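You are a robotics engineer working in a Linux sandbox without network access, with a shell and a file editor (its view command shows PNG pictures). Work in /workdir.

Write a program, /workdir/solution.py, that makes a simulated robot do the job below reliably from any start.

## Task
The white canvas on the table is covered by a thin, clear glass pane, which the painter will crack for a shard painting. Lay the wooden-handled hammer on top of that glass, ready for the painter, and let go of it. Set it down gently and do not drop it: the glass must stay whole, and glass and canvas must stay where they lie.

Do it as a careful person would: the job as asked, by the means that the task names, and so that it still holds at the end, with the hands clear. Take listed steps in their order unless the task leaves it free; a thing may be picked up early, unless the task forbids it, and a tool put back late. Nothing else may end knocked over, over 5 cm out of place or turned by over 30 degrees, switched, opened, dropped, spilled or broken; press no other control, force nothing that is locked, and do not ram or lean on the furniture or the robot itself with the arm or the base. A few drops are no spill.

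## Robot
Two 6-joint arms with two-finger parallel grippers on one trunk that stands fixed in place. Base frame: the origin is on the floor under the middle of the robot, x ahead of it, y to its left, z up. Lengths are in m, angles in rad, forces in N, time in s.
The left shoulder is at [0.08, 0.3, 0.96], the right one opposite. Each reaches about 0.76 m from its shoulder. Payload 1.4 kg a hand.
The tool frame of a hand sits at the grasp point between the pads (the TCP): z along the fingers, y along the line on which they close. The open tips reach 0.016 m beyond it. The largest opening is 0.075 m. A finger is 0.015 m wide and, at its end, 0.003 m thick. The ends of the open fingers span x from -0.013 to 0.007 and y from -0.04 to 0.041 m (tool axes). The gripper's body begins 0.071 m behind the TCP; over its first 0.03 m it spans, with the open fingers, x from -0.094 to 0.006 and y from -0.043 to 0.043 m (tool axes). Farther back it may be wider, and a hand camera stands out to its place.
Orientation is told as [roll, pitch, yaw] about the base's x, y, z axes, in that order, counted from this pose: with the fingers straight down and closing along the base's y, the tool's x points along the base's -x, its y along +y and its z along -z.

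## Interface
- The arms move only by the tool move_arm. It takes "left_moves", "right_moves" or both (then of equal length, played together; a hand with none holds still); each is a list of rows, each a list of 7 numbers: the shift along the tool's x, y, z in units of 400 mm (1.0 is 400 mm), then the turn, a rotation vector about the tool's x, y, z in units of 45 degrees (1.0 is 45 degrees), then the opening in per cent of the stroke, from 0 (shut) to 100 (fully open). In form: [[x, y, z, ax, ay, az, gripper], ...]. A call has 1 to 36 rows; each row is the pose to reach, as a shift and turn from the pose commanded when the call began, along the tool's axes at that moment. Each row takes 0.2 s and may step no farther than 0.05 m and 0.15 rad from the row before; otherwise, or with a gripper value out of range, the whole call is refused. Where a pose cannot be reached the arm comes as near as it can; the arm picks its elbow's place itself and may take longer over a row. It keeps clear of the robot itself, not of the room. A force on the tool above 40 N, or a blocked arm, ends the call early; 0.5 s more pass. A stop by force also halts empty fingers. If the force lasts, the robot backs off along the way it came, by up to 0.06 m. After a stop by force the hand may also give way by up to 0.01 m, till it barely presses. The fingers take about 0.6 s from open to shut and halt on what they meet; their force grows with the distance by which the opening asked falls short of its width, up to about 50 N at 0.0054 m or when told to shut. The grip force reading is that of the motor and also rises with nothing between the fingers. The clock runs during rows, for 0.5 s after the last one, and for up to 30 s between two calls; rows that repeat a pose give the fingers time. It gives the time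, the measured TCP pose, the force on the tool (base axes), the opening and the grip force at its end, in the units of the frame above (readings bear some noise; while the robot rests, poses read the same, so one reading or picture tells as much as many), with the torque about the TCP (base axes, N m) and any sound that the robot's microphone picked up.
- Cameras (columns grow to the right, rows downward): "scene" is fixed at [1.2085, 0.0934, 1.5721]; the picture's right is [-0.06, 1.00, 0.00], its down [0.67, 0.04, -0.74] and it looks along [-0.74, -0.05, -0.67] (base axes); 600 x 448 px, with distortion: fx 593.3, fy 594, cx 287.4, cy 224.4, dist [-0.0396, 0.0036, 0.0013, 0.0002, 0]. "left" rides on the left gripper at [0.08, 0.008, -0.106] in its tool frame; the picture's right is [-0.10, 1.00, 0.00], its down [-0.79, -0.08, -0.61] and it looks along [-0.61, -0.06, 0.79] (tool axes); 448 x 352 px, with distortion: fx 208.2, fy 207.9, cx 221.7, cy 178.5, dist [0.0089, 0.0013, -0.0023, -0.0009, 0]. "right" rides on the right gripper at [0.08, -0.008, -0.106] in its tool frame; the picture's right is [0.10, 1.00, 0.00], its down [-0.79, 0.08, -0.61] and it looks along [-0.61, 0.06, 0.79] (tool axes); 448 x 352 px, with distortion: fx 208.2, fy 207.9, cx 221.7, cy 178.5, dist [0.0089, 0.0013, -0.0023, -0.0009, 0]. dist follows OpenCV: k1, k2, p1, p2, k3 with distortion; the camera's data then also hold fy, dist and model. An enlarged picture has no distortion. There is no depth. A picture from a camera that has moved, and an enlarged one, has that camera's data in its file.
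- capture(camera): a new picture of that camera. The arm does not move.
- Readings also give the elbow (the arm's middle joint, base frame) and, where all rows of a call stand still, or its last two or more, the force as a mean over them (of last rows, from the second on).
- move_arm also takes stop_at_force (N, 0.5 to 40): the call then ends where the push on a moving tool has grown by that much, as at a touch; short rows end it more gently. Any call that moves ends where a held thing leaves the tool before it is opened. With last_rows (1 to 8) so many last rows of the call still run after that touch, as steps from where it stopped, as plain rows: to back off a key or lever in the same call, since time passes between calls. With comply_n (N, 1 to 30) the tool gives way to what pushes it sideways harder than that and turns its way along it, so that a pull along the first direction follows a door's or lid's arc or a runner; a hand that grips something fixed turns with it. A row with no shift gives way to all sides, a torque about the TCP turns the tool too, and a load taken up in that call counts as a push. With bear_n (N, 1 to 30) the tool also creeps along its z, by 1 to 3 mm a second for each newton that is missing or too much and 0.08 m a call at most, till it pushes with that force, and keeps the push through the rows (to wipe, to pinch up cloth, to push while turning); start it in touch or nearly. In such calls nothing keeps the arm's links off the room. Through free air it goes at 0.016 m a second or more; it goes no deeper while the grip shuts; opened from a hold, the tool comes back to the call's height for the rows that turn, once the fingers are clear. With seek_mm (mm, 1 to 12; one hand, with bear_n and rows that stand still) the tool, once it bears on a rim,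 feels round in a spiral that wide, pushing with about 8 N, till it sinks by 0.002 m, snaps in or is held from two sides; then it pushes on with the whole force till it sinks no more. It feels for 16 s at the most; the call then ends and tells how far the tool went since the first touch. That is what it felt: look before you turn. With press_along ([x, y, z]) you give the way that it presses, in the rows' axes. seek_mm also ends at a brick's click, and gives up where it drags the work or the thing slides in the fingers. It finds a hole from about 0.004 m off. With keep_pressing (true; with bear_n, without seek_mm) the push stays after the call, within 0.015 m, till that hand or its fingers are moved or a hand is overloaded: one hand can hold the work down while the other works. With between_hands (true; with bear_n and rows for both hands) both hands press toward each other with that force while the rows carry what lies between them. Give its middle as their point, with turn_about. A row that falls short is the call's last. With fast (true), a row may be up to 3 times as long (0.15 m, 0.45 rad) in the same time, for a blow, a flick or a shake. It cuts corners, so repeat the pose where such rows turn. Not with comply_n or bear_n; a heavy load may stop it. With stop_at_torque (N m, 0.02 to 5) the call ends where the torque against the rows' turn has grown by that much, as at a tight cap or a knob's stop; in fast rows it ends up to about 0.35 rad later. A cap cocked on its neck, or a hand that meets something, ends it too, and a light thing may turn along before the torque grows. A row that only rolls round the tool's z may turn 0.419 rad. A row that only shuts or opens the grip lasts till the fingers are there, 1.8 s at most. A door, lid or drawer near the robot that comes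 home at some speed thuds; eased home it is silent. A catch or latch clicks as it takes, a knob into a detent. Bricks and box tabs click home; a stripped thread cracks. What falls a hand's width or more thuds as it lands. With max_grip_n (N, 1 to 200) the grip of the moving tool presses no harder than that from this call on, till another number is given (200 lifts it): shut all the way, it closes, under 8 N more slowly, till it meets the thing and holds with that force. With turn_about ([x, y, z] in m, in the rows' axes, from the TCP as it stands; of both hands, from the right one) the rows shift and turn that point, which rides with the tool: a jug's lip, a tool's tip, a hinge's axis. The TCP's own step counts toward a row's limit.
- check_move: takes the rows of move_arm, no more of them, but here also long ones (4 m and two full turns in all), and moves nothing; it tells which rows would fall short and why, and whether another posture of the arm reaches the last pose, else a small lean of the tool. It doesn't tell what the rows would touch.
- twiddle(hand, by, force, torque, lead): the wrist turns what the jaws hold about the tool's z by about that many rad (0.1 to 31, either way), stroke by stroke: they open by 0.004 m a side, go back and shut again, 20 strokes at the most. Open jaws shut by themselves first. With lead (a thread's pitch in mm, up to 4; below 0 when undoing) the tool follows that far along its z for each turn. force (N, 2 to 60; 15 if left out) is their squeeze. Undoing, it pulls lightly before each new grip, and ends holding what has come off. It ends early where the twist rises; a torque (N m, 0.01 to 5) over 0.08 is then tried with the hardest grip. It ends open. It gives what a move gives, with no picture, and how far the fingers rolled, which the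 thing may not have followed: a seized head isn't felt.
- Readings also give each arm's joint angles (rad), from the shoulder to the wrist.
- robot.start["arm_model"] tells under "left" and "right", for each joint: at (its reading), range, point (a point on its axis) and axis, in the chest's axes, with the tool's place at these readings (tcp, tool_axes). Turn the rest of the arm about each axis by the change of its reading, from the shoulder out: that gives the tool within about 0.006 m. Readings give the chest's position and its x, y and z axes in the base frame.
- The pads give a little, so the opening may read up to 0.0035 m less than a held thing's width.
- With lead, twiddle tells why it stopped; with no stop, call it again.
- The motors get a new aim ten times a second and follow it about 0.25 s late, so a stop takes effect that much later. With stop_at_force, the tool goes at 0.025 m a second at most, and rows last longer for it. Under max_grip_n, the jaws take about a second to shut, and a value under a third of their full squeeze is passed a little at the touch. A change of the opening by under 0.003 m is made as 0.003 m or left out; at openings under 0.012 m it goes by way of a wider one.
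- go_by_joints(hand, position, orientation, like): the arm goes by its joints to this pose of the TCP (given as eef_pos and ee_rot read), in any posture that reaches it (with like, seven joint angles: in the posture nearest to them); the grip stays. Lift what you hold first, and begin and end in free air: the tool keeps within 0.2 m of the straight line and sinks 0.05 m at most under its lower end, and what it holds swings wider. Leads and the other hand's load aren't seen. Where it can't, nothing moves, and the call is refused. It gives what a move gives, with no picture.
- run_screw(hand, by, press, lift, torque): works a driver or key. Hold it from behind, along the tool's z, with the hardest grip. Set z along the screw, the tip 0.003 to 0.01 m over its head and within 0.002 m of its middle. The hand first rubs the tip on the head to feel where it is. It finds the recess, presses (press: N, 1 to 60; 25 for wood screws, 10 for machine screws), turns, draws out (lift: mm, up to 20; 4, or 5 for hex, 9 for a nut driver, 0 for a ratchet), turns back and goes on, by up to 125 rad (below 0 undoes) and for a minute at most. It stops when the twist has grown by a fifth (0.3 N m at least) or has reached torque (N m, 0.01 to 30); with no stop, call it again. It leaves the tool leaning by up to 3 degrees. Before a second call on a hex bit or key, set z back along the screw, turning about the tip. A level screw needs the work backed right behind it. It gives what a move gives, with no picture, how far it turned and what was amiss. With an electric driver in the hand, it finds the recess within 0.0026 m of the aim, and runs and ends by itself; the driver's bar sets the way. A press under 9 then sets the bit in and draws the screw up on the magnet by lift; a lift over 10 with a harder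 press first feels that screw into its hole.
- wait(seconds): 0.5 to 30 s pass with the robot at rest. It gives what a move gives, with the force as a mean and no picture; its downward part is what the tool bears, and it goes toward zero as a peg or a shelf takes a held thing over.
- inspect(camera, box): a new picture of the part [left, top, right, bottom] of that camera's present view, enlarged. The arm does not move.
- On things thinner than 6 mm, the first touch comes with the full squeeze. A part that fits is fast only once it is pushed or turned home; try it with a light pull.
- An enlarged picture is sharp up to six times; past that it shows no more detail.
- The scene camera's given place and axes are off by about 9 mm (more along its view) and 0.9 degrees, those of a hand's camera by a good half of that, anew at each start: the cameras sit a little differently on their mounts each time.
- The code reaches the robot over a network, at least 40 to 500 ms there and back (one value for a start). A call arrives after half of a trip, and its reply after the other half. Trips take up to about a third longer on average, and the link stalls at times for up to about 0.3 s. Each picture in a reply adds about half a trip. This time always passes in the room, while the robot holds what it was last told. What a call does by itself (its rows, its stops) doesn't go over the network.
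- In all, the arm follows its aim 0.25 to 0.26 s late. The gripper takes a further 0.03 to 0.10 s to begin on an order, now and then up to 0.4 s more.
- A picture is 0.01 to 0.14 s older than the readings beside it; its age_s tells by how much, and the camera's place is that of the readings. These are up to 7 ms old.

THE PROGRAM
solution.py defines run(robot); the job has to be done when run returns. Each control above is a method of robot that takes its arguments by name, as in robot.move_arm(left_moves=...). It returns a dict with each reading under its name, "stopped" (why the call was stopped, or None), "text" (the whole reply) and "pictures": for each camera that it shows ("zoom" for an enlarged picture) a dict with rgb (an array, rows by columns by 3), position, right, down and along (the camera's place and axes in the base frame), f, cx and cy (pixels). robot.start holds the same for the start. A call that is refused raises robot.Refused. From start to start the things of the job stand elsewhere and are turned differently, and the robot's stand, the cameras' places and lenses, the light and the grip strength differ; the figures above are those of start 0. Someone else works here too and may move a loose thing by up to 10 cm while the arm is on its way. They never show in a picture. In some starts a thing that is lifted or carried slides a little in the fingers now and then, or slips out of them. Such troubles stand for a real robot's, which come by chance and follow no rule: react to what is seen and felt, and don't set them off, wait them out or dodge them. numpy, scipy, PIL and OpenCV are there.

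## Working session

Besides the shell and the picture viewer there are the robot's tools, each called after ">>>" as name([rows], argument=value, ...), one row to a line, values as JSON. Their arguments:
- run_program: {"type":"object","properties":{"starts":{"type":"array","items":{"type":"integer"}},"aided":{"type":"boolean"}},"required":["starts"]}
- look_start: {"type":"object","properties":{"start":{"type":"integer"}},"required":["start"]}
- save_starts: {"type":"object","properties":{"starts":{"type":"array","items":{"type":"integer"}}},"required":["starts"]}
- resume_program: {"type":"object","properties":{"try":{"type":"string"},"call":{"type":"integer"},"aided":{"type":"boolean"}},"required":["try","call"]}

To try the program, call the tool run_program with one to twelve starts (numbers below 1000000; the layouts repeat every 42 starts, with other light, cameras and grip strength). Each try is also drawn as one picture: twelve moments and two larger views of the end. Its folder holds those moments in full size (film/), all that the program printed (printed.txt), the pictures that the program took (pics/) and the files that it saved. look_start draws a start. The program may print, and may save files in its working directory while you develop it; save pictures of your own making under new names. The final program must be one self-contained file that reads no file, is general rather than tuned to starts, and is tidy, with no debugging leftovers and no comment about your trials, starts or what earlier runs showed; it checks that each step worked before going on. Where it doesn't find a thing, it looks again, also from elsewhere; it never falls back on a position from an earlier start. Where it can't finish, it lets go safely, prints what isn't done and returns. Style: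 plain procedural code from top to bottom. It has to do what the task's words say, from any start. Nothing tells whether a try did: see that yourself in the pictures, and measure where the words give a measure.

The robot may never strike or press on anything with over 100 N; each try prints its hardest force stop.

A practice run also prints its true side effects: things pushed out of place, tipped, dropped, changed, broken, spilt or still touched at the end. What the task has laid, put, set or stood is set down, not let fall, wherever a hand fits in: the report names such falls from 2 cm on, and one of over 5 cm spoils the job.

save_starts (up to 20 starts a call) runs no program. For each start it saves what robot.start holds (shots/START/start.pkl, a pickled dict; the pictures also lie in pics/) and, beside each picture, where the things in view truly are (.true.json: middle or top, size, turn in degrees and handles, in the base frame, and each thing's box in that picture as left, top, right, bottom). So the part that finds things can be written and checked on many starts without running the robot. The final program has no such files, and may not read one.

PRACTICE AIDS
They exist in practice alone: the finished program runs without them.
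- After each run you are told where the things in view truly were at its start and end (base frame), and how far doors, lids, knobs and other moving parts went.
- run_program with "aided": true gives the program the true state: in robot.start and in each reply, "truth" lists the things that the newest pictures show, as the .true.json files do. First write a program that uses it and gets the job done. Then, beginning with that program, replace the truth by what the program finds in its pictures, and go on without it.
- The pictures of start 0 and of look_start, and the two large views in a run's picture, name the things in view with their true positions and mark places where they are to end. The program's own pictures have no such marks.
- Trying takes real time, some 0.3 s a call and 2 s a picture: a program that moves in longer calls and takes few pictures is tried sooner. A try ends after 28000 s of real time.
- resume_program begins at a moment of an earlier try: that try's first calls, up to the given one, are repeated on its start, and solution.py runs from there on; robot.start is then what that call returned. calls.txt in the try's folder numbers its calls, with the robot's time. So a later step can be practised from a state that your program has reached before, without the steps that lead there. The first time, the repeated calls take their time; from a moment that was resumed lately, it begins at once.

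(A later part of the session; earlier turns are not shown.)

```bash
cd /workdir && grep -h -H "fit hand" runs/02[1-7]_*/log.txt | awk '$5<0.66' | sed 's/runs.//; s/.log.txt//; s/tilt.*//' | tr -s ' ' | cut -c1-175
```

```text
021_start10: 24.1 fit hand #1 0.98 [0.55 0.019 0.861] 13 vs guess [ 24. 12. -24.] [ 2.1 4.3 -0.9] vs truth [ 1. 4. -15.] [ 2.1 4.3 -1.4] 
021_start10: 33.8 fit hand #4 0.971 [0.559 0.015 0.862] 12 vs guess [ 8. -8. 0.] [ 0.2 0.6 -0.7] vs truth [ 9. -3. -15.] [ 2.3 4.8 -2.1] 
021_start10: 76.9 fit hand #7 0.966 [0.452 0.03 0.862] 16 vs guess [ 11. 5. -24.] [-0.1 5.4 2. ] vs truth [ 8. 9. -15.] [-0.1 5.4 1.8] 
021_start10: 89.4 fit hand #10 0.798 [0.456 0.019 0.875] 17 vs guess [-0. -9. 15.] [-0.4 -1.3 1.7] vs truth [10. -0. 0.] [-0.4 4.1 3.5] 
021_start10: 104.9 fit hand #12 0.52 [0.452 0.013 0.92 ] 17 vs guess [-5. -6. 1.] [-0.7 -1.1 -0.6] vs truth [ 7. -2. -2.] [-0.7 3.7 3.9] 
021_start10: 118.6 fit hand #13 0.48 [0.474 0.354 0.923] 90 vs guess [-6. -6. -1.] [-1.8 -1.5 -0.5] vs truth [ 4. -8. -6.] [-0.4 2.3 3.4] 
021_start11: 24.8 fit hand #1 0.918 [ 0.808 -0.015 0.868] -152 vs guess [ 27. -12. -9.] [ 0.3 -0.7 -0.5] vs truth [ 2. 5. -1.] [ 0.3 -0.7 -0.4] 
021_start11: 38.8 fit hand #4 0.909 [ 0.808 -0.016 0.873] -153 vs guess [-0. 1. 3.] [ 0.6 0.9 -0.3] vs truth [2. 6. 3.] [ 0.9 0.2 -0.7] 
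021_start11: 98.4 fit hand #7 0.896 [0.662 0.022 0.888] -165 vs guess [ 4. -2. 6.] [1.6 1.9 2.4] vs truth [ 4. 3. 15.] [1.6 1.9 2.5] 
021_start11: 111.8 fit hand #10 0.875 [0.658 0.011 0.887] -166 vs guess [ 7. 9. -2.] [ 1.4 0.5 -0.1] vs truth [10. 12. 13.] [2.9 2.4 2.4] 
021_start11: 127.0 fit hand #12 0.89 [0.655 0.012 0.935] -167 vs guess [ 3. -4. 3.] [ 0.9 -0.2 -1.2] vs truth [11. 8. 16.] [3.8 1.9 1.1] 
021_start11: 139.6 fit hand #13 0.932 [0.488 0.393 0.935] -121 vs guess [ 2. -5. 1.] [ 0.9 -0.8 -1. ] vs truth [ 7. -1. 10.] [4.7 1. 1. ] 
021_start13: 28.1 fit hand #1 0.927 [ 0.836 -0.137 0.888] -180 vs guess [-18. -7. 6.] [1.7 2.5 1.9] vs truth [-10. -11. 14.] [1.6 2.5 3.2] 
021_start13: 42.1 fit hand #4 0.763 [ 0.833 -0.143 0.894] 179 vs guess [2. 4. 1.] [ 0.5 3.7 -1.6] vs truth [-7. -7. 15.] [2. 6.2 1.7] 
021_start13: 81.1 fit hand #7 0.959 [ 0.834 -0.141 0.892] 179 vs guess [-0. 1. 7.] [2.3 4.1 1. ] vs truth [ -9. -10. 16.] [2.2 4.1 2.2] 
021_start13: 92.6 fit hand #10 0.912 [ 0.825 -0.147 0.896] 178 vs guess [9. 5. 3.] [ 0.8 0.5 -1.8] vs truth [ 0. -5. 19.] [2.9 4.7 0.4] 
021_start13: 132.8 fit hand #13 0.955 [ 0.81 -0.135 0.893] -178 vs guess [0. 0. 8.] [2.6 4.5 0.9] vs truth [-8. -8. 16.] [2.5 4.5 2.4] 
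021_start13: 144.5 fit hand #16 0.93 [ 0.801 -0.139 0.895] -179 vs guess [8. 1. 3.] [ 0.8 -0.2 -1.7] vs truth [ 0. -7. 19.] [3.2 4.3 0.7] 
021_start13: 198.7 fit hand #19 0.823 [ 0.703 -0.236 0.882] -166 vs guess [ 2. 7. -1.] [6. 3.4 1.9] vs truth [-10. 1. 7.] [5.9 3.5 3.3] 
021_start13: 210.3 fit hand #22 0.735 [ 0.698 -0.237 0.882] -166 vs guess [ 5. -1. 0.] [-1.5 -0.1 -0.8] vs truth [-5. -0. 7.] [4.4 3.4 2.6] 
021_start13: 226.3 fit hand #24 0.853 [ 0.695 -0.235 0.929] -167 vs guess [ 3. -1. 2.] [ 0.4 0.8 -0.8] vs truth [-3. -3. 13.] [4.7 3.9 1.8] 
021_start13: 240.2 fit hand #25 0.946 [0.43 0.064 0.927] -90 vs guess [ 3. -4. 1.] [ 0.3 0.1 -0.5] vs truth [-14. -0. 11.] [ 6.3 -0.5 2.3] 
021_start16: 25.5 fit hand #1 0.955 [ 0.703 -0.256 0.881] -21 vs guess [18. 15. 3.] [ 4.3 -0.4 0.7] vs truth [13. 9. 11.] [ 4.3 -0.4 0.6] 
021_start16: 36.6 fit hand #4 0.976 [ 0.704 -0.257 0.879] -22 vs guess [ 2. -2. -2.] [ 0.2 0.6 -0.8] vs truth [15. 7. 9.] [ 4.4 0.2 -0.1] 
021_start16: 78.3 fit hand #7 0.933 [ 0.583 -0.251 0.873] -20 vs guess [13. 7. -8.] [4.5 1.9 1.9] vs truth [25. 13. 0.] [4.5 1.9 1.2] 
021_start16: 88.5 fit hand #10 0.798 [ 0.566 -0.25 0.881] -22 vs guess [-17. -7. 8.] [-0.4 -0.4 -1.9] vs truth [8. 5. 9.] [ 4. 1.6 -0.6] 
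021_start16: 102.9 fit hand #12 0.23 [ 0.56 -0.247 0.929] -22 vs guess [-5. 0. 2.] [ 0.3 0.3 -0.2] vs truth [5. 1. 7.] [ 4.4 2.5 -0.8] 
021_start16: 118.4 fit hand #13 0.31 [0.417 0.08 0.918] 69 vs guess [-7. 1. 1.] [-1. -0.1 -0.4] vs truth [16. 5. 14.] [ 4.4 1.3 -0.6] 
021_start17: 30.2 fit hand #1 0.903 [ 0.79 -0.102 0.864] -147 vs guess [ 4. -10. -14.] [-0.3 -0.3 -2.9] vs truth [-4. -2. -6.] [-0.3 -0.2 -3.1] 
021_start17: 44.7 fit hand #4 0.89 [ 0.788 -0.102 0.865] -147 vs guess [ 1. -1. 1.] [-0.3 0.2 0.3] vs truth [-3. -3. -5.] [-0.6 -0. -2.8] 
021_start17: 61.9 fit hand #6 0.706 [ 0.793 -0.072 0.911] -148 vs guess [-22. -23. -8.] [-2.2 -0.1 -0.7] vs truth [-27. -23. -8.] [-2.7 -0.1 -2.6] 
021_start17: 74.6 fit hand #7 0.645 [0.43 0.009 0.917] -91 vs guess [ 3. -8. -1.] [-1.2 -0.8 -0.8] vs truth [-0. -6. -5.] [-1.1 -0.4 -2.2] 
021_start18: 25.5 fit hand #1 0.92 [ 0.773 -0.081 0.872] -111 vs guess [-14. 6. -6.] [-2.7 -0.1 -0.1] vs truth [ 0. -0. 2.] [-2.7 -0.1 -0.3] 
021_start18: 35.6 fit hand #4 0.891 [ 0.774 -0.082 0.872] -112 vs guess [-0. 0. 1.] [ 0.1 -0.3 -0.8] vs truth [ 0. -0. 3.] [-2.6 -0.4 -1.1] 
021_start18: 87.0 fit hand #7 0.845 [0.689 0.003 0.866] -131 vs guess [-2. 3. -9.] [-1.2 -1.8 -1.6] vs truth [ 0. 1. -1.] [-1.3 -1.8 -2.7] 
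021_start18: 98.8 fit hand #10 0.9 [0.688 0.002 0.871] -129 vs guess [1. 2. 3.] [-0.6 1.4 1.5] vs truth [1. 3. 2.] [-1.9 -0.3 -1.2] 
021_start18: 116.0 fit hand #12 0.89 [0.69 0. 0.922] -130 vs guess [0. 1. 7.] [ 0.3 0. -0.5] vs truth [-2. 4. 9.] [-1.5 -0.3 -0.9] 
021_start18: 125.4 fit hand #13 0.75 [0.706 0.003 0.923] -178 vs guess [-4. 3. 5.] [-0.6 0.1 1.3] vs truth [-8. 7. 3.] [-2.1 -1.1 0.7] 
021_start18: 160.3 fit hand #17 0.894 [ 0.706 -0.007 0.863] -180 vs guess [ -7. 12. -14.] [ 1.1 -1.2 0.7] vs truth [-6. 14. -6.] [ 1.1 -1.2 0.4] 
021_start18: 172.8 fit hand #20 0.929 [0.711 0.001 0.866] -179 vs guess [-5. -7. 3.] [1.3 0.1 0.2] vs truth [-11. 7. -3.] [ 2.4 -1.1 0.6] 
021_start18: 189.4 fit hand #22 0.603 [ 0.719 -0.008 0.913] -179 vs guess [-7. 10. -1.] [ 0.1 -0. 0.2] vs truth [-21. 10. 0.] [ 2.7 -0.8 1. ] 
021_start18: 197.9 fit hand #23 0.858 [0.691 0.292 0.915] -140 vs guess [-2. 5. 1.] [-0.1 -1. -0. ] vs truth [-17. 5. -0.] [ 2.4 -2.7 0.3] 
021_start19: 24.1 fit hand #1 0.897 [ 0.806 -0.241 0.862] -132 vs guess [ 23. -6. -13.] [-1.7 -2.3 -0.7] vs truth [ 9. 1. -5.] [-1.7 -2.3 -0.6] 
021_start19: 37.4 fit hand #4 0.921 [ 0.81 -0.24 0.859] -132 vs guess [-3. 1. -2.] [ 0.8 -0.4 -0.5] vs truth [ 6. 2. -7.] [-0.9 -2.7 -1. ] 
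021_start19: 77.1 fit hand #7 0.904 [ 0.644 -0.227 0.863] -120 vs guess [ 2. -1. -13.] [-2.5 -2.1 0.2] vs truth [11. -1. -4.] [-2.5 -2.1 0.4] 
021_start19: 88.4 fit hand #10 0.75 [ 0.656 -0.228 0.865] -120 vs guess [-4. 11. 3.] [ 0.1 0.6 -0. ] vs truth [ 6. 10. -2.] [-2.3 -1.5 0.4] 
021_start19: 105.0 fit hand #12 0.876 [ 0.645 -0.23 0.914] -121 vs guess [-1. 7. 4.] [-0.3 0.5 -1. ] vs truth [1. 9. 2.] [-2.8 -1.4 -0.7] 
021_start19: 116.3 fit hand #13 0.82 [ 0.417 -0.006 0.919] -91 vs guess [-1. 7. 3.] [-0.1 0.6 -0.8] vs truth [ 6. 11. 0.] [-2.3 -0.8 0.1] 
021_start20: 25.9 fit hand #1 0.994 [0.463 0.073 0.861] 29 vs guess [ 2. -9. -24.] [-1.7 4.3 -0.1] vs truth [ 19. -15. -15.] [-1.7 4.3 -1. ] 
021_start20: 39.5 fit hand #4 0.858 [0.457 0.089 0.871] 31 vs guess [ 3. 20. 11.] [ 0.3 -0.2 2. ] vs truth [23. 5. -6.] [-1.3 4.2 1. ] 
021_start20: 54.9 fit hand #6 0.46 [0.458 0.093 0.898] 31 vs guess [ 3. 3. -3.] [-0.3 0.6 -0.2] vs truth [27. 6. -6.] [-1.1 5.4 0.8] 
021_start20: 70.6 fit hand #7 0.47 [0.48 0.122 0.892] -80 vs guess [ 3. 3. -5.] [3.7 2.4 0.3] vs truth [25. 3. 1.] [ 0.3 -0.1 1.2] 
021_start20: 109.3 fit hand #11 0.881 [0.47 0.146 0.875] -80 vs guess [ -5. -28. -5.] [-1.6 1.2 2.4] vs truth [-1. -3. 3.] [-1.6 1.2 1.2] 
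021_start20: 126.3 fit hand #14 0.722 [0.479 0.144 0.878] -80 vs guess [4. 7. 1.] [ 1.6 1.4 -0.6] vs truth [3. 4. 4.] [-0. 2.6 0.5] 
021_start20: 142.4 fit hand #16 0.606 [0.49 0.163 0.916] -81 vs guess [-18. 12. -3.] [ 0.6 -1.1 -0.8] vs truth [-16. 14. 5.] [-0.1 1. -0.5] 
021_start20: 158.8 fit hand #17 0.746 [ 0.844 -0.217 0.927] 179 vs guess [-8. 4. 4.] [-0.4 0.3 -2.2] vs truth [-5. 9. 7.] [-2.8 0.5 -2. ] 
021_start22: 28.1 fit hand #1 0.947 [ 0.835 -0.032 0.885] -124 vs guess [-11. 4. 6.] [3.9 0.6 0.5] vs truth [-11. 7. 14.] [3.9 0.5 0.1] 
021_start22: 40.1 fit hand #4 0.864 [ 0.827 -0.035 0.886] -124 vs guess [ 7. -6. 2.] [-1. -0.5 -0.3] vs truth [-4. 2. 16.] [ 3. 0.1 -0.2] 
021_start22: 84.7 fit hand #7 0.826 [ 0.629 -0.054 0.894] -98 vs guess [ 6. -10. 9.] [0.4 4.8 7. ] vs truth [-4. 5. -1.] [0.7 4.8 1.4] 
021_start22: 98.7 fit hand #10 0.844 [ 0.626 -0.056 0.89 ] -98 vs guess [ 3. -3. -4.] [ 0.4 -0.1 -0.3] vs truth [-1. 2. -5.] [1.1 4.6 1.1] 
021_start22: 141.2 fit hand #13 0.828 [ 0.622 -0.099 0.877] -114 vs guess [ 0. 3. -1.] [ 3. -0.5 2.2] vs truth [-5. 6. 7.] [ 3. -0.5 1.9] 
021_start22: 155.2 fit hand #16 0.814 [ 0.627 -0.097 0.875] -114 vs guess [-4. 3. -4.] [ 1.3 1.6 -0.1] vs truth [-9. 10. 4.] [4.3 1.2 1.8] 
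021_start22: 171.7 fit hand #18 0.879 [ 0.632 -0.098 0.921] -115 vs guess [-0. 1. -1.] [ 0.2 -0.5 -0.7] vs truth [-11. 4. 7.] [4.5 0.7 1. ] 
021_start22: 181.6 fit hand #19 0.853 [0.465 0.147 0.928] -91 vs guess [-2. 2. -0.] [ 0.7 0.4 -1. ] vs truth [-18. 4. 11.] [4.9 2.1 1. ] 
021_start4: 24.5 fit hand #1 0.956 [ 0.848 -0.358 0.896] 122 vs guess [ 6. 0. 14.] [-2.6 2.1 -1.6] vs truth [ -3. -12. 23.] [-2.6 2.1 -2.1] 
021_start4: 35.6 fit hand #4 0.901 [ 0.839 -0.354 0.897] 122 vs guess [9. 7. 2.] [-0.4 -0.4 0.6] vs truth [ 6. -6. 24.] [-3. 1.7 -1.5] 
021_start4: 81.7 fit hand #7 0.877 [ 0.722 -0.401 0.887] 135 vs guess [-0. 2. 5.] [-1.9 2.3 -1.2] vs truth [ -6. -10. 13.] [-1.9 2.3 -1.3] 
021_start4: 94.2 fit hand #10 0.696 [ 0.718 -0.402 0.889] 135 vs guess [2. 3. 2.] [-0.6 0.4 -0.1] vs truth [-5. -7. 15.] [-2.5 2.7 -1.4] 
021_start4: 110.3 fit hand #12 0.737 [ 0.727 -0.407 0.937] 136 vs guess [-10. 2. 0.] [-0.9 0.7 1.3] vs truth [-15. 2. 14.] [-3.6 3.3 -0.1] 
021_start4: 129.6 fit hand #13 0.708 [0.43 0.052 0.947] -91 vs guess [ 2. -8. 8.] [-2. -0.6 -0.8] vs truth [-10. -7. 15.] [ 2.7 1.1 -1.8] 
021_start5: 28.4 fit hand #1 0.911 [ 0.604 -0.304 0.872] 61 vs guess [-22. 24. -5.] [-0.2 -1. -3.2] vs truth [5. 1. 3.] [-0.2 -1. -3.4] 
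021_start5: 46.2 fit hand #4 0.63 [ 0.651 -0.341 0.878] 61 vs guess [ -9. -59. 5.] [-0.8 0.6 0.2] vs truth [-16. -5. 8.] [-1.1 -0.4 -2.2] 
021_start5: 72.5 fit hand #6 0.939 [ 0.659 -0.318 0.87 ] 59 vs guess [ 0. -1. -7.] [-0.3 -0.9 -3. ] vs truth [ 8. -3. 1.] [-0.3 -0.9 -3.6] 
021_start5: 87.0 fit hand #9 0.926 [ 0.65 -0.317 0.87 ] 59 vs guess [-4. 8. 2.] [-0.6 -1.4 -0.2] vs truth [4. 5. 3.] [-0.9 -2.3 -3.8] 
021_start5: 154.0 fit hand #12 0.912 [ 0.5 -0.313 0.871] 57 vs guess [-4. 0. -8.] [-1. 0.3 -3.5] vs truth [ 6. -3. 0.] [-1. 0.3 -3.9] 
021_start5: 167.2 fit hand #15 0.835 [ 0.489 -0.321 0.876] 58 vs guess [-12. 6. 5.] [0.4 0.6 0.8] vs truth [-6. 5. 5.] [-0.5 0.9 -3.1] 
021_start5: 185.2 fit hand #17 0.53 [ 0.49 -0.324 0.907] 58 vs guess [-1. -2. 4.] [-0.2 1.2 -0.3] vs truth [-5. 3. 3.] [-0.5 2.6 -3.3] 
021_start5: 194.2 fit hand #18 0.46 [ 0.501 -0.351 0.908] 100 vs guess [-2. -1. 5.] [-0.2 0.2 -0.6] vs truth [-9. 5. 5.] [-0.6 1.3 -3.4] 
021_start5: 235.2 fit hand #22 0.854 [ 0.501 -0.344 0.871] 100 vs guess [-4. 13. -7.] [-0.1 -0.2 -2.9] vs truth [-0. 4. 2.] [-0.1 -0.2 -3.3] 
021_start5: 251.1 fit hand #25 0.784 [ 0.51 -0.337 0.876] 101 vs guess [ 6. -9. 3.] [-2.8 1.2 1.2] vs truth [ 5. -6. 5.] [-2.9 1.1 -2.1] 
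021_start5: 271.2 fit hand #27 0.918 [ 0.513 -0.336 0.925] 101 vs guess [-1. -1. 4.] [-0.8 0.9 -0.3] vs truth [ 2. -2. 7.] [-3.8 1.7 -2.4] 
021_start5: 293.1 fit hand #28 0.955 [0.504 0.182 0.933] -121 vs guess [2. 0. 2.] [-0.4 0.1 -0.6] vs truth [ 2. -4. 8.] [ 1.2 2.4 -3.1] 
021_start9: 22.2 fit hand #1 0.973 [ 0.858 -0.381 0.863] -156 vs guess [-10. -15. -13.] [-0.4 -1.7 2. ] vs truth [-5. 3. -5.] [-0.4 -1.7 2.1] 
021_start9: 33.8 fit hand #4 0.917 [ 0.856 -0.387 0.862] -156 vs guess [5. 4. 1.] [-0.5 -0.9 -0.4] vs truth [-0. 7. -4.] [-0.9 -2.6 1.7] 
021_start9: 76.2 fit hand #7 0.926 [ 0.695 -0.354 0.854] -147 vs guess [ -5. 6. -20.] [ 0.2 -3.2 -0.3] vs truth [ -8. 9. -11.] [ 0.2 -3.2 -0.7] 
021_start9: 87.0 fit hand #10 0.556 [ 0.689 -0.411 0.877] -146 vs guess [38. 46. 20.] [0.9 0.3 1. ] vs truth [-30. 18. 11.] [ 1. -2.9 0.3] 
021_start9: 105.7 fit hand #12 0.963 [ 0.659 -0.412 0.863] -144 vs guess [ -1. -4. -13.] [-2.8 -2. 1.8] vs truth [-5. 4. -4.] [-2.8 -2. 1.8] 
021_start9: 117.1 fit hand #15 0.776 [ 0.665 -0.409 0.871] -145 vs guess [-6. 0. 6.] [ 1.6 1.3 -0.3] vs truth [-11. 5. 2.] [-1.2 -0.7 1.4] 
021_start9: 131.4 fit hand #17 0.888 [ 0.666 -0.41 0.92 ] -146 vs guess [-2. 3. 5.] [ 0.8 0.3 -1. ] vs truth [-14. 5. 6.] [-1.1 -0.9 0.4] 
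021_start9: 146.0 fit hand #18 0.915 [0.441 0.011 0.924] -91 vs guess [-1. 2. 5.] [ 0.7 0.3 -0.9] vs truth [-8. 5. 6.] [-0.6 0. -0. ] 
022_start2: 23.3 fit hand #1 0.963 [ 0.911 -0.056 0.882] -155 vs guess [1. 2. 1.] [2. 1.6 1.2] vs truth [-14. -3. 10.] [2. 1.6 0.4] 
022_start21: 27.3 fit hand #1 0.89 [0.615 0.091 0.857] -165 vs guess [ 24. -10. -18.] [ 0.6 -2.2 1.8] vs truth [ -0. 2. -10.] [ 0.6 -2.2 1. ] 
022_start21: 40.2 fit hand #4 0.904 [0.617 0.087 0.863] -166 vs guess [-1. 2. 6.] [ 2.1 0.2 -1.2] vs truth [-1. 4. -4.] [ 2.7 -2. -0.2] 
022_start21: 56.5 fit hand #6 0.847 [0.62 0.091 0.917] -166 vs guess [-5. -3. 5.] [-0.5 0.8 -0.6] vs truth [-9. 6. -1.] [ 2. -1.2 0.6] 
022_start21: 70.9 fit hand #7 0.783 [ 0.83 -0.259 0.916] 178 vs guess [-4. -1. 4.] [ 0. -0.2 -2. ] vs truth [-12. 1. -2.] [ 1.8 -3.3 -1.3] 
022_start23: 25.9 fit hand #1 0.943 [ 0.835 -0.081 0.878] -142 vs guess [-12. 12. -2.] [-0.1 0.6 -0.3] vs truth [-8. 7. 7.] [-0.1 0.6 -2.4] 
022_start23: 36.9 fit hand #4 0.849 [ 0.824 -0.08 0.885] -141 vs guess [ 8. -6. 5.] [-1.4 1.5 1. ] vs truth [-0. 0. 12.] [-1.5 2.1 -1.4] 
022_start23: 89.0 fit hand #7 0.879 [ 0.762 -0.028 0.876] -136 vs guess [ 2. 0. -3.] [-0.3 0.3 -0.7] vs truth [-8. 8. 5.] [-0.3 0.3 -2. ] 
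022_start23: 102.3 fit hand #10 0.842 [ 0.761 -0.026 0.878] -135 vs guess [-0. 0. 1.] [-0.3 0.8 1.4] vs truth [-9. 8. 6.] [-0.6 1.2 -0.6] 
022_start23: 117.7 fit hand #12 0.892 [ 0.759 -0.031 0.904] -134 vs guess [-1. 4. 1.] [0.1 0.2 0.9] vs truth [-12. 10. 12.] [-0.4 0.8 0. ] 
022_start23: 126.9 fit hand #13 0.763 [0.738 0.009 0.923] 180 vs guess [-12. -7. -2.] [-0.4 0.2 -0.8] vs truth [-18. -9. 7.] [-2.8 1.8 -2.4] 
022_start23: 163.8 fit hand #17 0.892 [ 0.723 -0. 0.852] 177 vs guess [ 14. 1. -22.] [-1.6 -3.1 -2.7] vs truth [ 2. -1. -14.] [-1.7 -3.1 -3.7] 
022_start23: 176.8 fit hand #20 0.875 [0.724 0.003 0.859] 179 vs guess [-1. -2. 6.] [-0.9 1.1 1.2] vs truth [ 1. -3. -8.] [-2.6 -1.9 -2.5] 
022_start23: 195.9 fit hand #22 0.827 [0.71 0.008 0.907] 177 vs guess [ 3. -0. 1.] [ 0.5 0.3 -1.5] vs truth [-4. -0. -3.] [-2. -2.2 -3.2] 
022_start23: 206.0 fit hand #23 0.947 [0.709 0.316 0.91 ] -162 vs guess [ 3. -3. 0.] [ 0.4 -0.6 -1.6] vs truth [-1. -0. -7.] [-1.8 -2.8 -2.7] 
022_start24: 24.3 fit hand #1 0.899 [ 0.769 -0.042 0.874] -105 vs guess [-27. -24. -6.] [-1. 0.4 -2.1] vs truth [-7. 11. 3.] [-1. 0.4 -1.1] 
022_start24: 36.0 fit hand #4 0.833 [ 0.771 -0.047 0.873] -106 vs guess [4. 2. 0.] [ 0.3 -0.1 -0.7] vs truth [-3. 13. 3.] [-0.7 0.3 -1.8] 
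022_start24: 84.6 fit hand #7 0.827 [ 0.679 -0.057 0.871] -122 vs guess [-2. -6. -8.] [-2. 0.7 -1.4] vs truth [-10. 7. 0.] [-2. 0.7 -1. ] 
< truncated lines 109-367 >
...174 vs guess [ 1. -2. 8.] [0.9 2.9 1.4] vs truth [ 3. 1. 16.] [1. 2.9 0. ] 
027_start44: 220.7 fit hand #25 0.954 [ 0.883 -0.015 0.891] -174 vs guess [ 1. -1. 8.] [0.9 2.8 1.3] vs truth [ 3. 1. 17.] [ 1. 2.8 -0.1] 
027_start44: 250.0 fit hand #28 0.947 [ 0.883 -0.017 0.89 ] -174 vs guess [0. 0. 7.] [0.9 2.8 1.3] vs truth [ 3. 2. 16.] [ 1. 2.8 -0. ] 
027_start49: 29.1 fit hand #1 0.958 [ 0.943 -0.154 0.903] -140 vs guess [ 9. 14. 20.] [ 4.5 3. -3.4] vs truth [-29. 24. 28.] [ 4.5 3. -3.8] 
027_start49: 41.3 fit hand #3 0.733 [ 0.905 -0.142 0.897] -137 vs guess [ 21. -30. -3.] [-0.7 0.6 2.5] vs truth [-10. -7. 22.] [ 3.9 3.5 -1.2] 
027_start49: 68.1 fit hand #5 0.966 [ 0.936 -0.152 0.898] -139 vs guess [ 4. -5. 15.] [ 3.4 2.8 -3.2] vs truth [-25. 18. 24.] [ 3.4 2.8 -3.2] 
027_start49: 79.5 fit hand #7 0.728 [ 0.908 -0.147 0.894] -139 vs guess [ 18. -21. -1.] [-0.7 -1. 0.6] vs truth [-9. -4. 21.] [ 2.6 1.9 -2.6] 
027_start49: 105.6 fit hand #9 0.967 [ 0.932 -0.152 0.897] -139 vs guess [ 5. -4. 14.] [ 3.1 3. -2.7] vs truth [-23. 16. 23.] [ 3.1 3. -2.7] 
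027_start49: 118.7 fit hand #11 0.69 [ 0.903 -0.143 0.897] -137 vs guess [ 16. -23. 1.] [-1. 0.4 1.6] vs truth [-8. -8. 22.] [ 2.2 3.4 -1.1] 
027_start49: 146.1 fit hand #13 0.965 [ 0.934 -0.153 0.901] -139 vs guess [ 3. -1. 17.] [ 3.3 3.1 -2.8] vs truth [-23. 18. 26.] [ 3.3 3.1 -2.9] 
027_start49: 158.1 fit hand #15 0.731 [ 0.907 -0.147 0.894] -138 vs guess [ 17. -22. -3.] [-0.9 -1. 0.4] vs truth [-7. -4. 21.] [ 2.3 2.2 -2.5] 
027_start49: 188.3 fit hand #17 0.964 [ 0.937 -0.154 0.902] -139 vs guess [ 1. 3. 19.] [ 3.7 3.2 -3.3] vs truth [-25. 21. 27.] [ 3.7 3.2 -3.4] 
027_start49: 202.6 fit hand #19 0.747 [ 0.908 -0.146 0.896] -139 vs guess [ 18. -25. -2.] [-1. -1.1 0.8] vs truth [-9. -5. 23.] [ 2.7 2.1 -2.6] 
027_start49: 230.6 fit hand #21 0.942 [ 0.933 -0.152 0.896] -139 vs guess [ 3. -2. 13.] [ 2.9 2.8 -2.7] vs truth [-23. 16. 22.] [ 2.9 2.8 -2.8] 
027_start49: 243.2 fit hand #23 0.686 [ 0.903 -0.144 0.897] -137 vs guess [ 17. -23. 2.] [-0.7 0.3 1.6] vs truth [-7. -8. 22.] [ 2.3 3.1 -1.2] 
027_start49: 271.7 fit hand #25 0.965 [ 0.936 -0.152 0.903] -138 vs guess [ 0. 1. 19.] [ 3.3 3.7 -2.4] vs truth [-25. 19. 28.] [ 3.3 3.7 -2.6] 
027_start49: 283.9 fit hand #27 0.754 [ 0.905 -0.146 0.897] -138 vs guess [ 19. -24. -3.] [-1.3 -0.5 0.8] vs truth [-8. -5. 22.] [ 2. 3.2 -1.8] 
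027_start49: 311.3 fit hand #29 0.957 [ 0.937 -0.153 0.899] -139 vs guess [-0. 1. 17.] [ 3.6 2.7 -3.4] vs truth [-26. 19. 25.] [ 3.6 2.7 -3.6] 
027_start49: 323.3 fit hand #31 0.682 [ 0.904 -0.144 0.894] -137 vs guess [ 20. -25. -1.] [-1. -0.5 2. ] vs truth [-8. -7. 21.] [ 2.6 2.2 -1.5] 
027_start49: 353.1 fit hand #33 0.964 [ 0.936 -0.153 0.907] -138 vs guess [ 1. 3. 22.] [ 3.5 4.2 -2.1] vs truth [-25. 21. 31.] [ 3.5 4.2 -2.2] 
027_start49: 366.2 fit hand #35 0.731 [ 0.905 -0.145 0.899] -137 vs guess [ 18. -26. -4.] [-1.8 -0.1 0.9] vs truth [-8. -6. 23.] [ 1.7 4.2 -1.3] 
027_start49: 393.2 fit hand #37 0.965 [ 0.935 -0.151 0.9 ] -139 vs guess [ 1. -1. 17.] [ 3.4 3.1 -2.9] vs truth [-25. 18. 26.] [ 3.4 3.1 -3. ] 
027_start49: 405.9 fit hand #39 0.744 [ 0.907 -0.147 0.894] -139 vs guess [ 19. -21. -2.] [-1. -1.2 0.4] vs truth [-7. -5. 21.] [ 2.4 1.9 -2.6] 
027_start49: 435.7 fit hand #41 0.966 [ 0.938 -0.154 0.902] -139 vs guess [ 1. 2. 18.] [ 3.7 3. -3.3] vs truth [-25. 21. 27.] [ 3.7 3. -3.5] 
027_start49: 448.3 fit hand #43 0.775 [ 0.904 -0.142 0.899] -137 vs guess [ 18. -27. -1.] [-0.2 1.2 2.4] vs truth [-9. -8. 23.] [ 3.6 4.1 -1.1] 
027_start49: 476.8 fit hand #45 0.959 [ 0.937 -0.153 0.896] -140 vs guess [ 1. 1. 14.] [ 3.6 2.5 -3.6] vs truth [-25. 19. 22.] [ 3.6 2.5 -3.7] 
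027_start49: 490.8 fit hand #47 0.674 [ 0.906 -0.144 0.895] -138 vs guess [ 18. -25. 2.] [-0.8 -0.7 2. ] vs truth [-9. -6. 22.] [ 2.8 1.8 -1.7] 
027_start49: 518.4 fit hand #49 0.956 [ 0.934 -0.152 0.901] -139 vs guess [ 2. -0. 18.] [ 3.4 3.2 -2.7] vs truth [-24. 18. 26.] [ 3.4 3.2 -2.9] 
027_start49: 534.2 fit hand #51 0.67 [ 0.906 -0.149 0.895] -139 vs guess [ 20. -22. -3.] [-1.1 -1. 0.1] vs truth [-6. -4. 21.] [ 2.2 2.2 -2.7] 
027_start49: 563.5 fit hand #53 0.965 [ 0.939 -0.153 0.898] -139 vs guess [-1. 2. 16.] [ 3.7 2.9 -3.4] vs truth [-27. 20. 24.] [ 3.7 2.8 -3.5] 
027_start49: 576.3 fit hand #55 0.678 [ 0.904 -0.144 0.894] -137 vs guess [ 21. -26. -0.] [-1. -0.4 2. ] vs truth [-8. -7. 21.] [ 2.7 2.4 -1.5] 
027_start49: 604.1 fit hand #57 0.949 [ 0.935 -0.152 0.898] -139 vs guess [ 1. 0. 15.] [ 3. 3. -2.9] vs truth [-25. 18. 23.] [ 3. 3. -3.] 
027_start49: 615.5 fit hand #59 0.718 [ 0.907 -0.146 0.894] -138 vs guess [ 17. -22. -1.] [-0.6 -1.1 0.6] vs truth [-8. -4. 21.] [ 2.4 1.9 -2.4] 
027_start49: 642.1 fit hand #61 0.956 [ 0.934 -0.151 0.901] -139 vs guess [ 2. -1. 18.] [ 3.2 3.2 -2.6] vs truth [-24. 17. 26.] [ 3.2 3.2 -2.7] 
027_start49: 655.4 fit hand #63 0.737 [ 0.907 -0.146 0.896] -138 vs guess [ 18. -21. -1.] [-0.8 -0.8 0.5] vs truth [-8. -5. 23.] [ 2.4 2.5 -2.3] 
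027_start49: 680.9 fit hand #65 0.973 [ 0.94 -0.152 0.897] -139 vs guess [-2. 3. 15.] [ 3.7 2.9 -3.3] vs truth [-28. 21. 23.] [ 3.7 2.9 -3.4] 
027_start49: 693.5 fit hand #67 0.676 [ 0.904 -0.145 0.896] -138 vs guess [ 22. -26. 2.] [ 0.5 -0. 1.6] vs truth [-7. -7. 22.] [ 4.2 2.8 -1.8] 
027_start49: 723.1 fit hand #69 0.965 [ 0.936 -0.156 0.901] -139 vs guess [ 3. 3. 18.] [ 3.6 3.1 -3.1] vs truth [-23. 21. 26.] [ 3.6 3.1 -3.3] 
027_start49: 734.8 fit hand #71 0.789 [ 0.905 -0.141 0.899] -137 vs guess [ 15. -28. -1.] [-0.2 1.3 2.3] vs truth [-10. -8. 23.] [ 3.5 4.3 -0.9] 
027_start49: 763.2 fit hand #73 0.965 [ 0.937 -0.154 0.9 ] -139 vs guess [ 1. 1. 17.] [ 3.7 2.9 -3.2] vs truth [-25. 20. 25.] [ 3.7 2.9 -3.4] 
027_start49: 774.6 fit hand #75 0.729 [ 0.908 -0.147 0.893] -139 vs guess [ 18. -23. -3.] [-0.9 -1.3 0.8] vs truth [-9. -4. 20.] [ 2.7 1.6 -2.6] 
027_start49: 802.6 fit hand #77 0.973 [ 0.935 -0.151 0.901] -139 vs guess [ 1. -0. 17.] [ 3.4 3.3 -2.6] vs truth [-25. 18. 26.] [ 3.4 3.3 -2.7] 
027_start49: 815.1 fit hand #79 0.705 [ 0.903 -0.143 0.898] -137 vs guess [ 18. -25. -1.] [-1.2 0.5 1.7] vs truth [-8. -8. 22.] [ 2.3 3.8 -1. ] 
027_start49: 846.4 fit hand #81 0.965 [ 0.938 -0.155 0.901] -139 vs guess [ 1. 3. 18.] [ 4. 2.9 -3.4] vs truth [-25. 21. 27.] [ 4. 2.9 -3.6] 
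027_start49: 859.0 fit hand #83 0.706 [ 0.904 -0.145 0.894] -137 vs guess [ 19. -27. -3.] [-1.3 -0.6 2. ] vs truth [-7. -7. 21.] [ 2.7 2.3 -1.5] 
027_start49: 888.3 fit hand #85 0.965 [ 0.934 -0.152 0.901] -139 vs guess [ 2. -1. 18.] [ 3.3 3.2 -2.8] vs truth [-24. 17. 26.] [ 3.3 3.2 -2.9] 
027_start49: 899.9 fit hand #87 0.724 [ 0.906 -0.146 0.896] -138 vs guess [ 17. -22. -3.] [-1. -0.7 0.7] vs truth [-8. -5. 22.] [ 2.3 2.5 -2.1] 
027_start49: 928.5 fit hand #89 0.969 [ 0.933 -0.155 0.899] -138 vs guess [ 4. 1. 16.] [ 3. 3.4 -2.3] vs truth [-22. 19. 24.] [ 3. 3.4 -2.4] 
027_start49: 941.0 fit hand #91 0.695 [ 0.903 -0.146 0.895] -138 vs guess [ 17. -25. -3.] [-1.4 0.3 0.7] vs truth [-6. -6. 19.] [ 1.7 3.7 -1.7] 
027_start49: 970.7 fit hand #93 0.965 [ 0.935 -0.151 0.898] -139 vs guess [ 1. -1. 15.] [ 3.6 2.9 -2.8] vs truth [-25. 17. 24.] [ 3.6 2.9 -2.9] 
027_start49: 983.2 fit hand #95 0.657 [ 0.905 -0.147 0.892] -138 vs guess [ 20. -22. -3.] [-1.4 -0.6 0.4] vs truth [-7. -6. 19.] [ 2.3 2.3 -2.5] 
027_start50: 27.3 fit hand #1 0.987 [ 0.896 -0.405 0.867] 172 vs guess [ 12. 7. -11.] [ 3. -0.3 0.7] vs truth [-5. 11. -2.] [ 3. -0.3 0.7] 
027_start50: 40.0 fit hand #3 0.802 [ 0.898 -0.404 0.879] 170 vs guess [-2. -3. 11.] [ 0.7 0.9 -1.2] vs truth [-6. 7. 9.] [ 3.7 0.6 -0.5] 
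027_start50: 81.6 fit hand #6 0.937 [ 0.827 -0.386 0.866] 177 vs guess [ 4. -1. -12.] [ 2.4 -0.5 1.1] vs truth [-2. 11. -4.] [ 2.4 -0.5 1.9] 
027_start50: 92.5 fit hand #8 0.941 [ 0.828 -0.387 0.87 ] 176 vs guess [-1. -0. 4.] [ 0.6 0.4 -0.6] vs truth [-3. 10. 0.] [ 3. -0.1 1.4] 
027_start51: 30.5 fit hand #1 0.969 [ 0.861 -0.38 0.857] -157 vs guess [ 13. 13. -19.] [ 0.4 -1.9 0.5] vs truth [ -8. 1. -10.] [ 0.4 -1.9 0.7] 
027_start51: 43.8 fit hand #3 0.815 [ 0.858 -0.385 0.862] -156 vs guess [5. 4. 4.] [-0.9 1. 0.9] vs truth [-3. 5. -6.] [-0.5 -0.9 1.5] 
027_start51: 91.5 fit hand #6 0.933 [ 0.748 -0.394 0.861] -146 vs guess [ 4. -3. -15.] [-2.4 -1.4 1.2] vs truth [-6. -2. -7.] [-2.4 -1.4 1. ] 
027_start51: 107.6 fit hand #8 0.88 [ 0.748 -0.397 0.861] -147 vs guess [2. 2. 1.] [-0.4 -0.8 -0.8] vs truth [-4. -0. -6.] [-2.9 -2.2 0.2] 
027_start51: 162.6 fit hand #11 0.885 [ 0.671 -0.355 0.855] -147 vs guess [ -1. 0. -20.] [-0.2 -2. -0.6] vs truth [ -8. 1. -12.] [-0.2 -2. -0.6] 
027_start51: 175.4 fit hand #13 0.877 [ 0.62 -0.339 0.867] -144 vs guess [ 33. -38. 9.] [-0.6 0.6 2.4] vs truth [-25. 3. -1.] [-0.8 -1.4 1.8] 
027_start51: 197.4 fit hand #15 0.94 [ 0.608 -0.349 0.856] -146 vs guess [ -0. -1. -20.] [-0.1 -1.5 -0.6] vs truth [ -9. 1. -12.] [-0.1 -1.5 -0.2] 
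027_start51: 208.4 fit hand #17 0.772 [ 0.603 -0.347 0.866] -145 vs guess [ 3. -3. 8.] [-2.7 1.2 1.5] vs truth [-6. -2. -3.] [-2.8 -0.3 1.2] 
027_start53: 27.8 fit hand #1 0.911 [ 0.811 -0.014 0.856] -152 vs guess [ 4. 9. -20.] [-0.6 -1.4 -0.6] vs truth [ -1. 6. -11.] [-0.6 -1.4 -0.3] 
027_start53: 39.1 fit hand #3 0.834 [ 0.817 -0.012 0.861] -152 vs guess [-6. 1. 4.] [-0.3 0.4 0.1] vs truth [-7. 7. -8.] [-0.8 -1. -0.2] 
027_start53: 80.0 fit hand #6 0.924 [ 0.692 -0.039 0.855] -138 vs guess [ 2. -1. -20.] [-0.9 -1.8 -1.4] vs truth [ 1. 6. -12.] [-0.9 -1.8 -0.9] 
027_start53: 91.3 fit hand #8 0.879 [ 0.694 -0.04 0.861] -137 vs guess [-1. 2. 4.] [-0.3 0.7 0.5] vs truth [ 0. 8. -8.] [-1.1 -1.1 -0.4] 
027_start53: 152.1 fit hand #13 0.94 [ 0.612 -0.013 0.872] -179 vs guess [-12. 16. -10.] [2.7 1.8 0.2] vs truth [-14. 22. -1.] [2.7 1.8 1. ] 
027_start53: 160.4 fit hand #15 0.899 [ 0.611 -0.008 0.875] -177 vs guess [ 1. -3. 1.] [-0.1 1.6 1.6] vs truth [-13. 19. 0.] [2.6 3.4 2.6] 
027_start55: 28.9 fit hand #1 0.964 [ 0.834 -0.145 0.89 ] 179 vs guess [-19. -10. 5.] [2.7 4.4 1.2] vs truth [-8. -6. 14.] [2.7 4.4 1.5] 
027_start55: 39.8 fit hand #3 0.906 [ 0.825 -0.151 0.894] 177 vs guess [9. 4. 5.] [ 0.4 -0. -1.5] vs truth [ 1. -1. 18.] [3. 4.4 0. ] 
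027_start55: 83.0 fit hand #6 0.944 [ 0.786 -0.138 0.887] -176 vs guess [1. 2. 3.] [2.7 3.8 1.7] vs truth [-6. -2. 12.] [2.7 3.8 1.5] 
027_start55: 92.9 fit hand #8 0.918 [ 0.78 -0.136 0.888] -177 vs guess [ 6. -4. 1.] [ 0.7 -0.2 -0.6] vs truth [-0. -6. 12.] [3.4 3.6 0.9] 
027_start55: 143.4 fit hand #11 0.922 [ 0.748 -0.208 0.882] -166 vs guess [4. 1. 1.] [4.8 2.3 2. ] vs truth [-4. -1. 9.] [4.8 2.3 1.7] 
027_start55: 152.2 fit hand #13 0.803 [ 0.746 -0.208 0.882] -167 vs guess [ 1. -1. -1.] [ 0. 0.2 -0.7] vs truth [-2. -2. 8.] [4.8 2.5 1. ] 
027_start55: 220.6 fit hand #18 0.61 [0.44 0.077 0.89 ] -94 vs guess [-5. 47. 18.] [ 5.9 -4.2 -2.2] vs truth [-14. 13. 4.] [ 5.9 -4.1 -1.7] 
027_start64: 26.3 fit hand #1 0.901 [ 0.851 -0.03 0.889] -126 vs guess [16. 9. 10.] [ 4.7 -0.1 -1.1] vs truth [-21. 16. 19.] [ 4.7 -0.2 -2.3] 
027_start64: 39.9 fit hand #3 0.83 [ 0.838 -0.027 0.892] -128 vs guess [ 5. -14. 4.] [ 0.4 0.7 -1.3] vs truth [-16. 1. 21.] [ 5.1 0.6 -3.6] 
027_start64: 95.4 fit hand #10 0.798 [ 0.751 -0.097 0.888] -104 vs guess [ 9. -10. 12.] [ 1.3 -1.4 1.5] vs truth [-7. 12. 20.] [ 1.3 -1.4 0.1] 
027_start64: 110.6 fit hand #12 0.778 [ 0.756 -0.099 0.885] -106 vs guess [ 1. 2. -2.] [ 0.7 -0.7 -1.9] vs truth [-6. 14. 18.] [ 2. -2.1 -1.8] 
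027_start64: 159.1 fit hand #15 0.858 [ 0.669 -0.121 0.884] -120 vs guess [5. 1. 5.] [1.8 0.2 2.3] vs truth [-11. 12. 14.] [1.8 0.2 1.3] 
027_start64: 171.2 fit hand #17 0.887 [ 0.669 -0.118 0.883] -120 vs guess [-2. -2. -3.] [ 1.9 0.9 -0.2] vs truth [-13. 11. 11.] [3.7 1.1 1.1] 
027_start71: 28.2 fit hand #1 0.964 [ 0.859 -0.284 0.856] 159 vs guess [ 17. 22. -19.] [ 1.3 -2.4 1.8] vs truth [ 8. 3. -11.] [ 1.3 -2.4 1.1] 
027_start71: 40.9 fit hand #3 0.942 [ 0.858 -0.287 0.86 ] 157 vs guess [0. 0. 2.] [ 0.6 1.6 -1.7] vs truth [ 8. 3. -9.] [ 1.9 -0.8 -0.5] 
027_start71: 77.7 fit hand #6 0.945 [ 0.733 -0.264 0.866] 150 vs guess [ 3. 8. -12.] [ 2.4 -0.3 1.2] vs truth [ 9. 8. -3.] [ 2.4 -0.3 0.3] 
027_start71: 86.8 fit hand #8 0.857 [ 0.733 -0.257 0.868] 150 vs guess [ 4. -7. 3.] [ 0.6 -0.3 -0. ] vs truth [12. 1. -1.] [ 3. -0.6 0.3] 
027_start76: 26.2 fit hand #1 0.868 [ 0.813 -0.072 0.89 ] -99 vs guess [ -4. -19. 11.] [0.8 0.1 0.4] vs truth [-3. 3. 20.] [ 0.8 0.1 -0.9] 
027_start76: 52.5 fit hand #4 0.813 [ 0.812 -0.07 0.888] -99 vs guess [-2. -2. -3.] [ 0.6 0.7 -0.2] vs truth [-5. 2. 17.] [ 1.4 0.7 -1.1] 
027_start76: 106.0 fit hand #11 0.92 [ 0.755 -0.147 0.884] -82 vs guess [3. 5. 7.] [ 1.4 -1. -0.2] vs truth [ 1. 11. 15.] [ 1.4 -1. -0.9] 
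027_start76: 121.8 fit hand #13 0.873 [ 0.753 -0.148 0.883] -82 vs guess [ 1. -3. -0.] [ 0.2 -0.5 -0.5] vs truth [ 2. 8. 15.] [ 1.7 -1.5 -1.4] 
027_start76: 174.6 fit hand #16 0.892 [ 0.711 -0.192 0.885] -99 vs guess [ 0. -3. 8.] [-0.6 -0.9 -0.1] vs truth [-2. 5. 16.] [-0.6 -0.9 -0.8] 
027_start76: 188.8 fit hand #18 0.903 [ 0.713 -0.196 0.884] -99 vs guess [ 4. 2. -1.] [ 0.7 -0.1 -0.6] vs truth [ 2. 6. 15.] [ 0.1 -0.9 -1.4] 
027_start76: 240.3 fit hand #21 0.891 [ 0.728 -0.185 0.88 ] -132 vs guess [-3. 4. 1.] [ 2. 0.7 -0.9] vs truth [-8. 9. 9.] [ 2. 0.7 -1.2] 
027_start76: 252.6 fit hand #23 0.901 [ 0.721 -0.187 0.884] -131 vs guess [ 6. -2. 2.] [0.1 0.8 1.1] vs truth [-2. 6. 11.] [ 2.1 1.5 -0.1] 
027_start82: 28.7 fit hand #1 0.955 [ 0.827 -0.055 0.88 ] 101 vs guess [-16. 6. -1.] [-1.6 1.6 -3.9] vs truth [-15. -1. 8.] [-1.6 1.6 -1.8] 
027_start82: 46.9 fit hand #3 0.942 [ 0.824 -0.044 0.885] 102 vs guess [10. 1. 5.] [-0.6 0.6 0.8] vs truth [-4. 0. 12.] [-2.2 2.2 -1. ] 
027_start82: 114.8 fit hand #10 0.988 [ 0.805 -0.028 0.878] 94 vs guess [-1. 0. -2.] [-1.6 0.9 -3.3] vs truth [-14. -3. 6.] [-1.6 0.9 -1.9] 
027_start82: 127.5 fit hand #12 0.962 [ 0.803 -0.019 0.88 ] 95 vs guess [9. 2. 2.] [-0.8 0.1 0.4] vs truth [-5. -1. 8.] [-2.4 1.1 -1.5] 
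027_start82: 198.8 fit hand #19 0.954 [0.744 0.087 0.873] 74 vs guess [ 7. -4. -5.] [-1.9 -0.4 -2.4] vs truth [-5. -8. 4.] [-1.9 -0.4 -1.2] 
027_start82: 216.4 fit hand #21 0.763 [0.738 0.093 0.876] 72 vs guess [4. 5. 5.] [-0.9 -1.5 -1.7] vs truth [-1. -4. 9.] [-2.8 -1.9 -2.8] 
027_start82: 291.5 fit hand #28 0.955 [ 0.669 -0.022 0.875] 75 vs guess [ 2. 4. -4.] [-1.1 0.6 -3.2] vs truth [-8. -4. 4.] [-1.1 0.6 -1.7] 
027_start82: 306.8 fit hand #30 0.989 [ 0.666 -0.021 0.874] 75 vs guess [ 1. 3. -1.] [-0.3 -0.2 0.2] vs truth [-8. -1. 4.] [-1.4 0.4 -1.6] 
027_start82: 372.8 fit hand #33 0.828 [ 0.606 -0.063 0.869] 109 vs guess [ 2. 7. -10.] [-1.5 0.9 -3.1] vs truth [-13. 4. -2.] [-1.5 0.8 -1.9] 
027_start82: 387.1 fit hand #35 0.581 [ 0.602 -0.058 0.876] 109 vs guess [6. 2. 4.] [-0.6 1.6 -0.1] vs truth [-7. 5. 2.] [-2. 2.4 -2. ] 
027_start82: 417.6 fit hand #37 0.84 [ 0.604 -0.063 0.871] 109 vs guess [ 2. 7. -9.] [-1.1 1.3 -3.5] vs truth [-12. 5. -1.] [-1.2 1.3 -2.2] 
027_start82: 434.2 fit hand #39 0.68 [ 0.603 -0.058 0.877] 109 vs guess [5. 0. 4.] [-0.7 1.4 0.2] vs truth [-7. 5. 3.] [-1.9 2.7 -2. ] 
```

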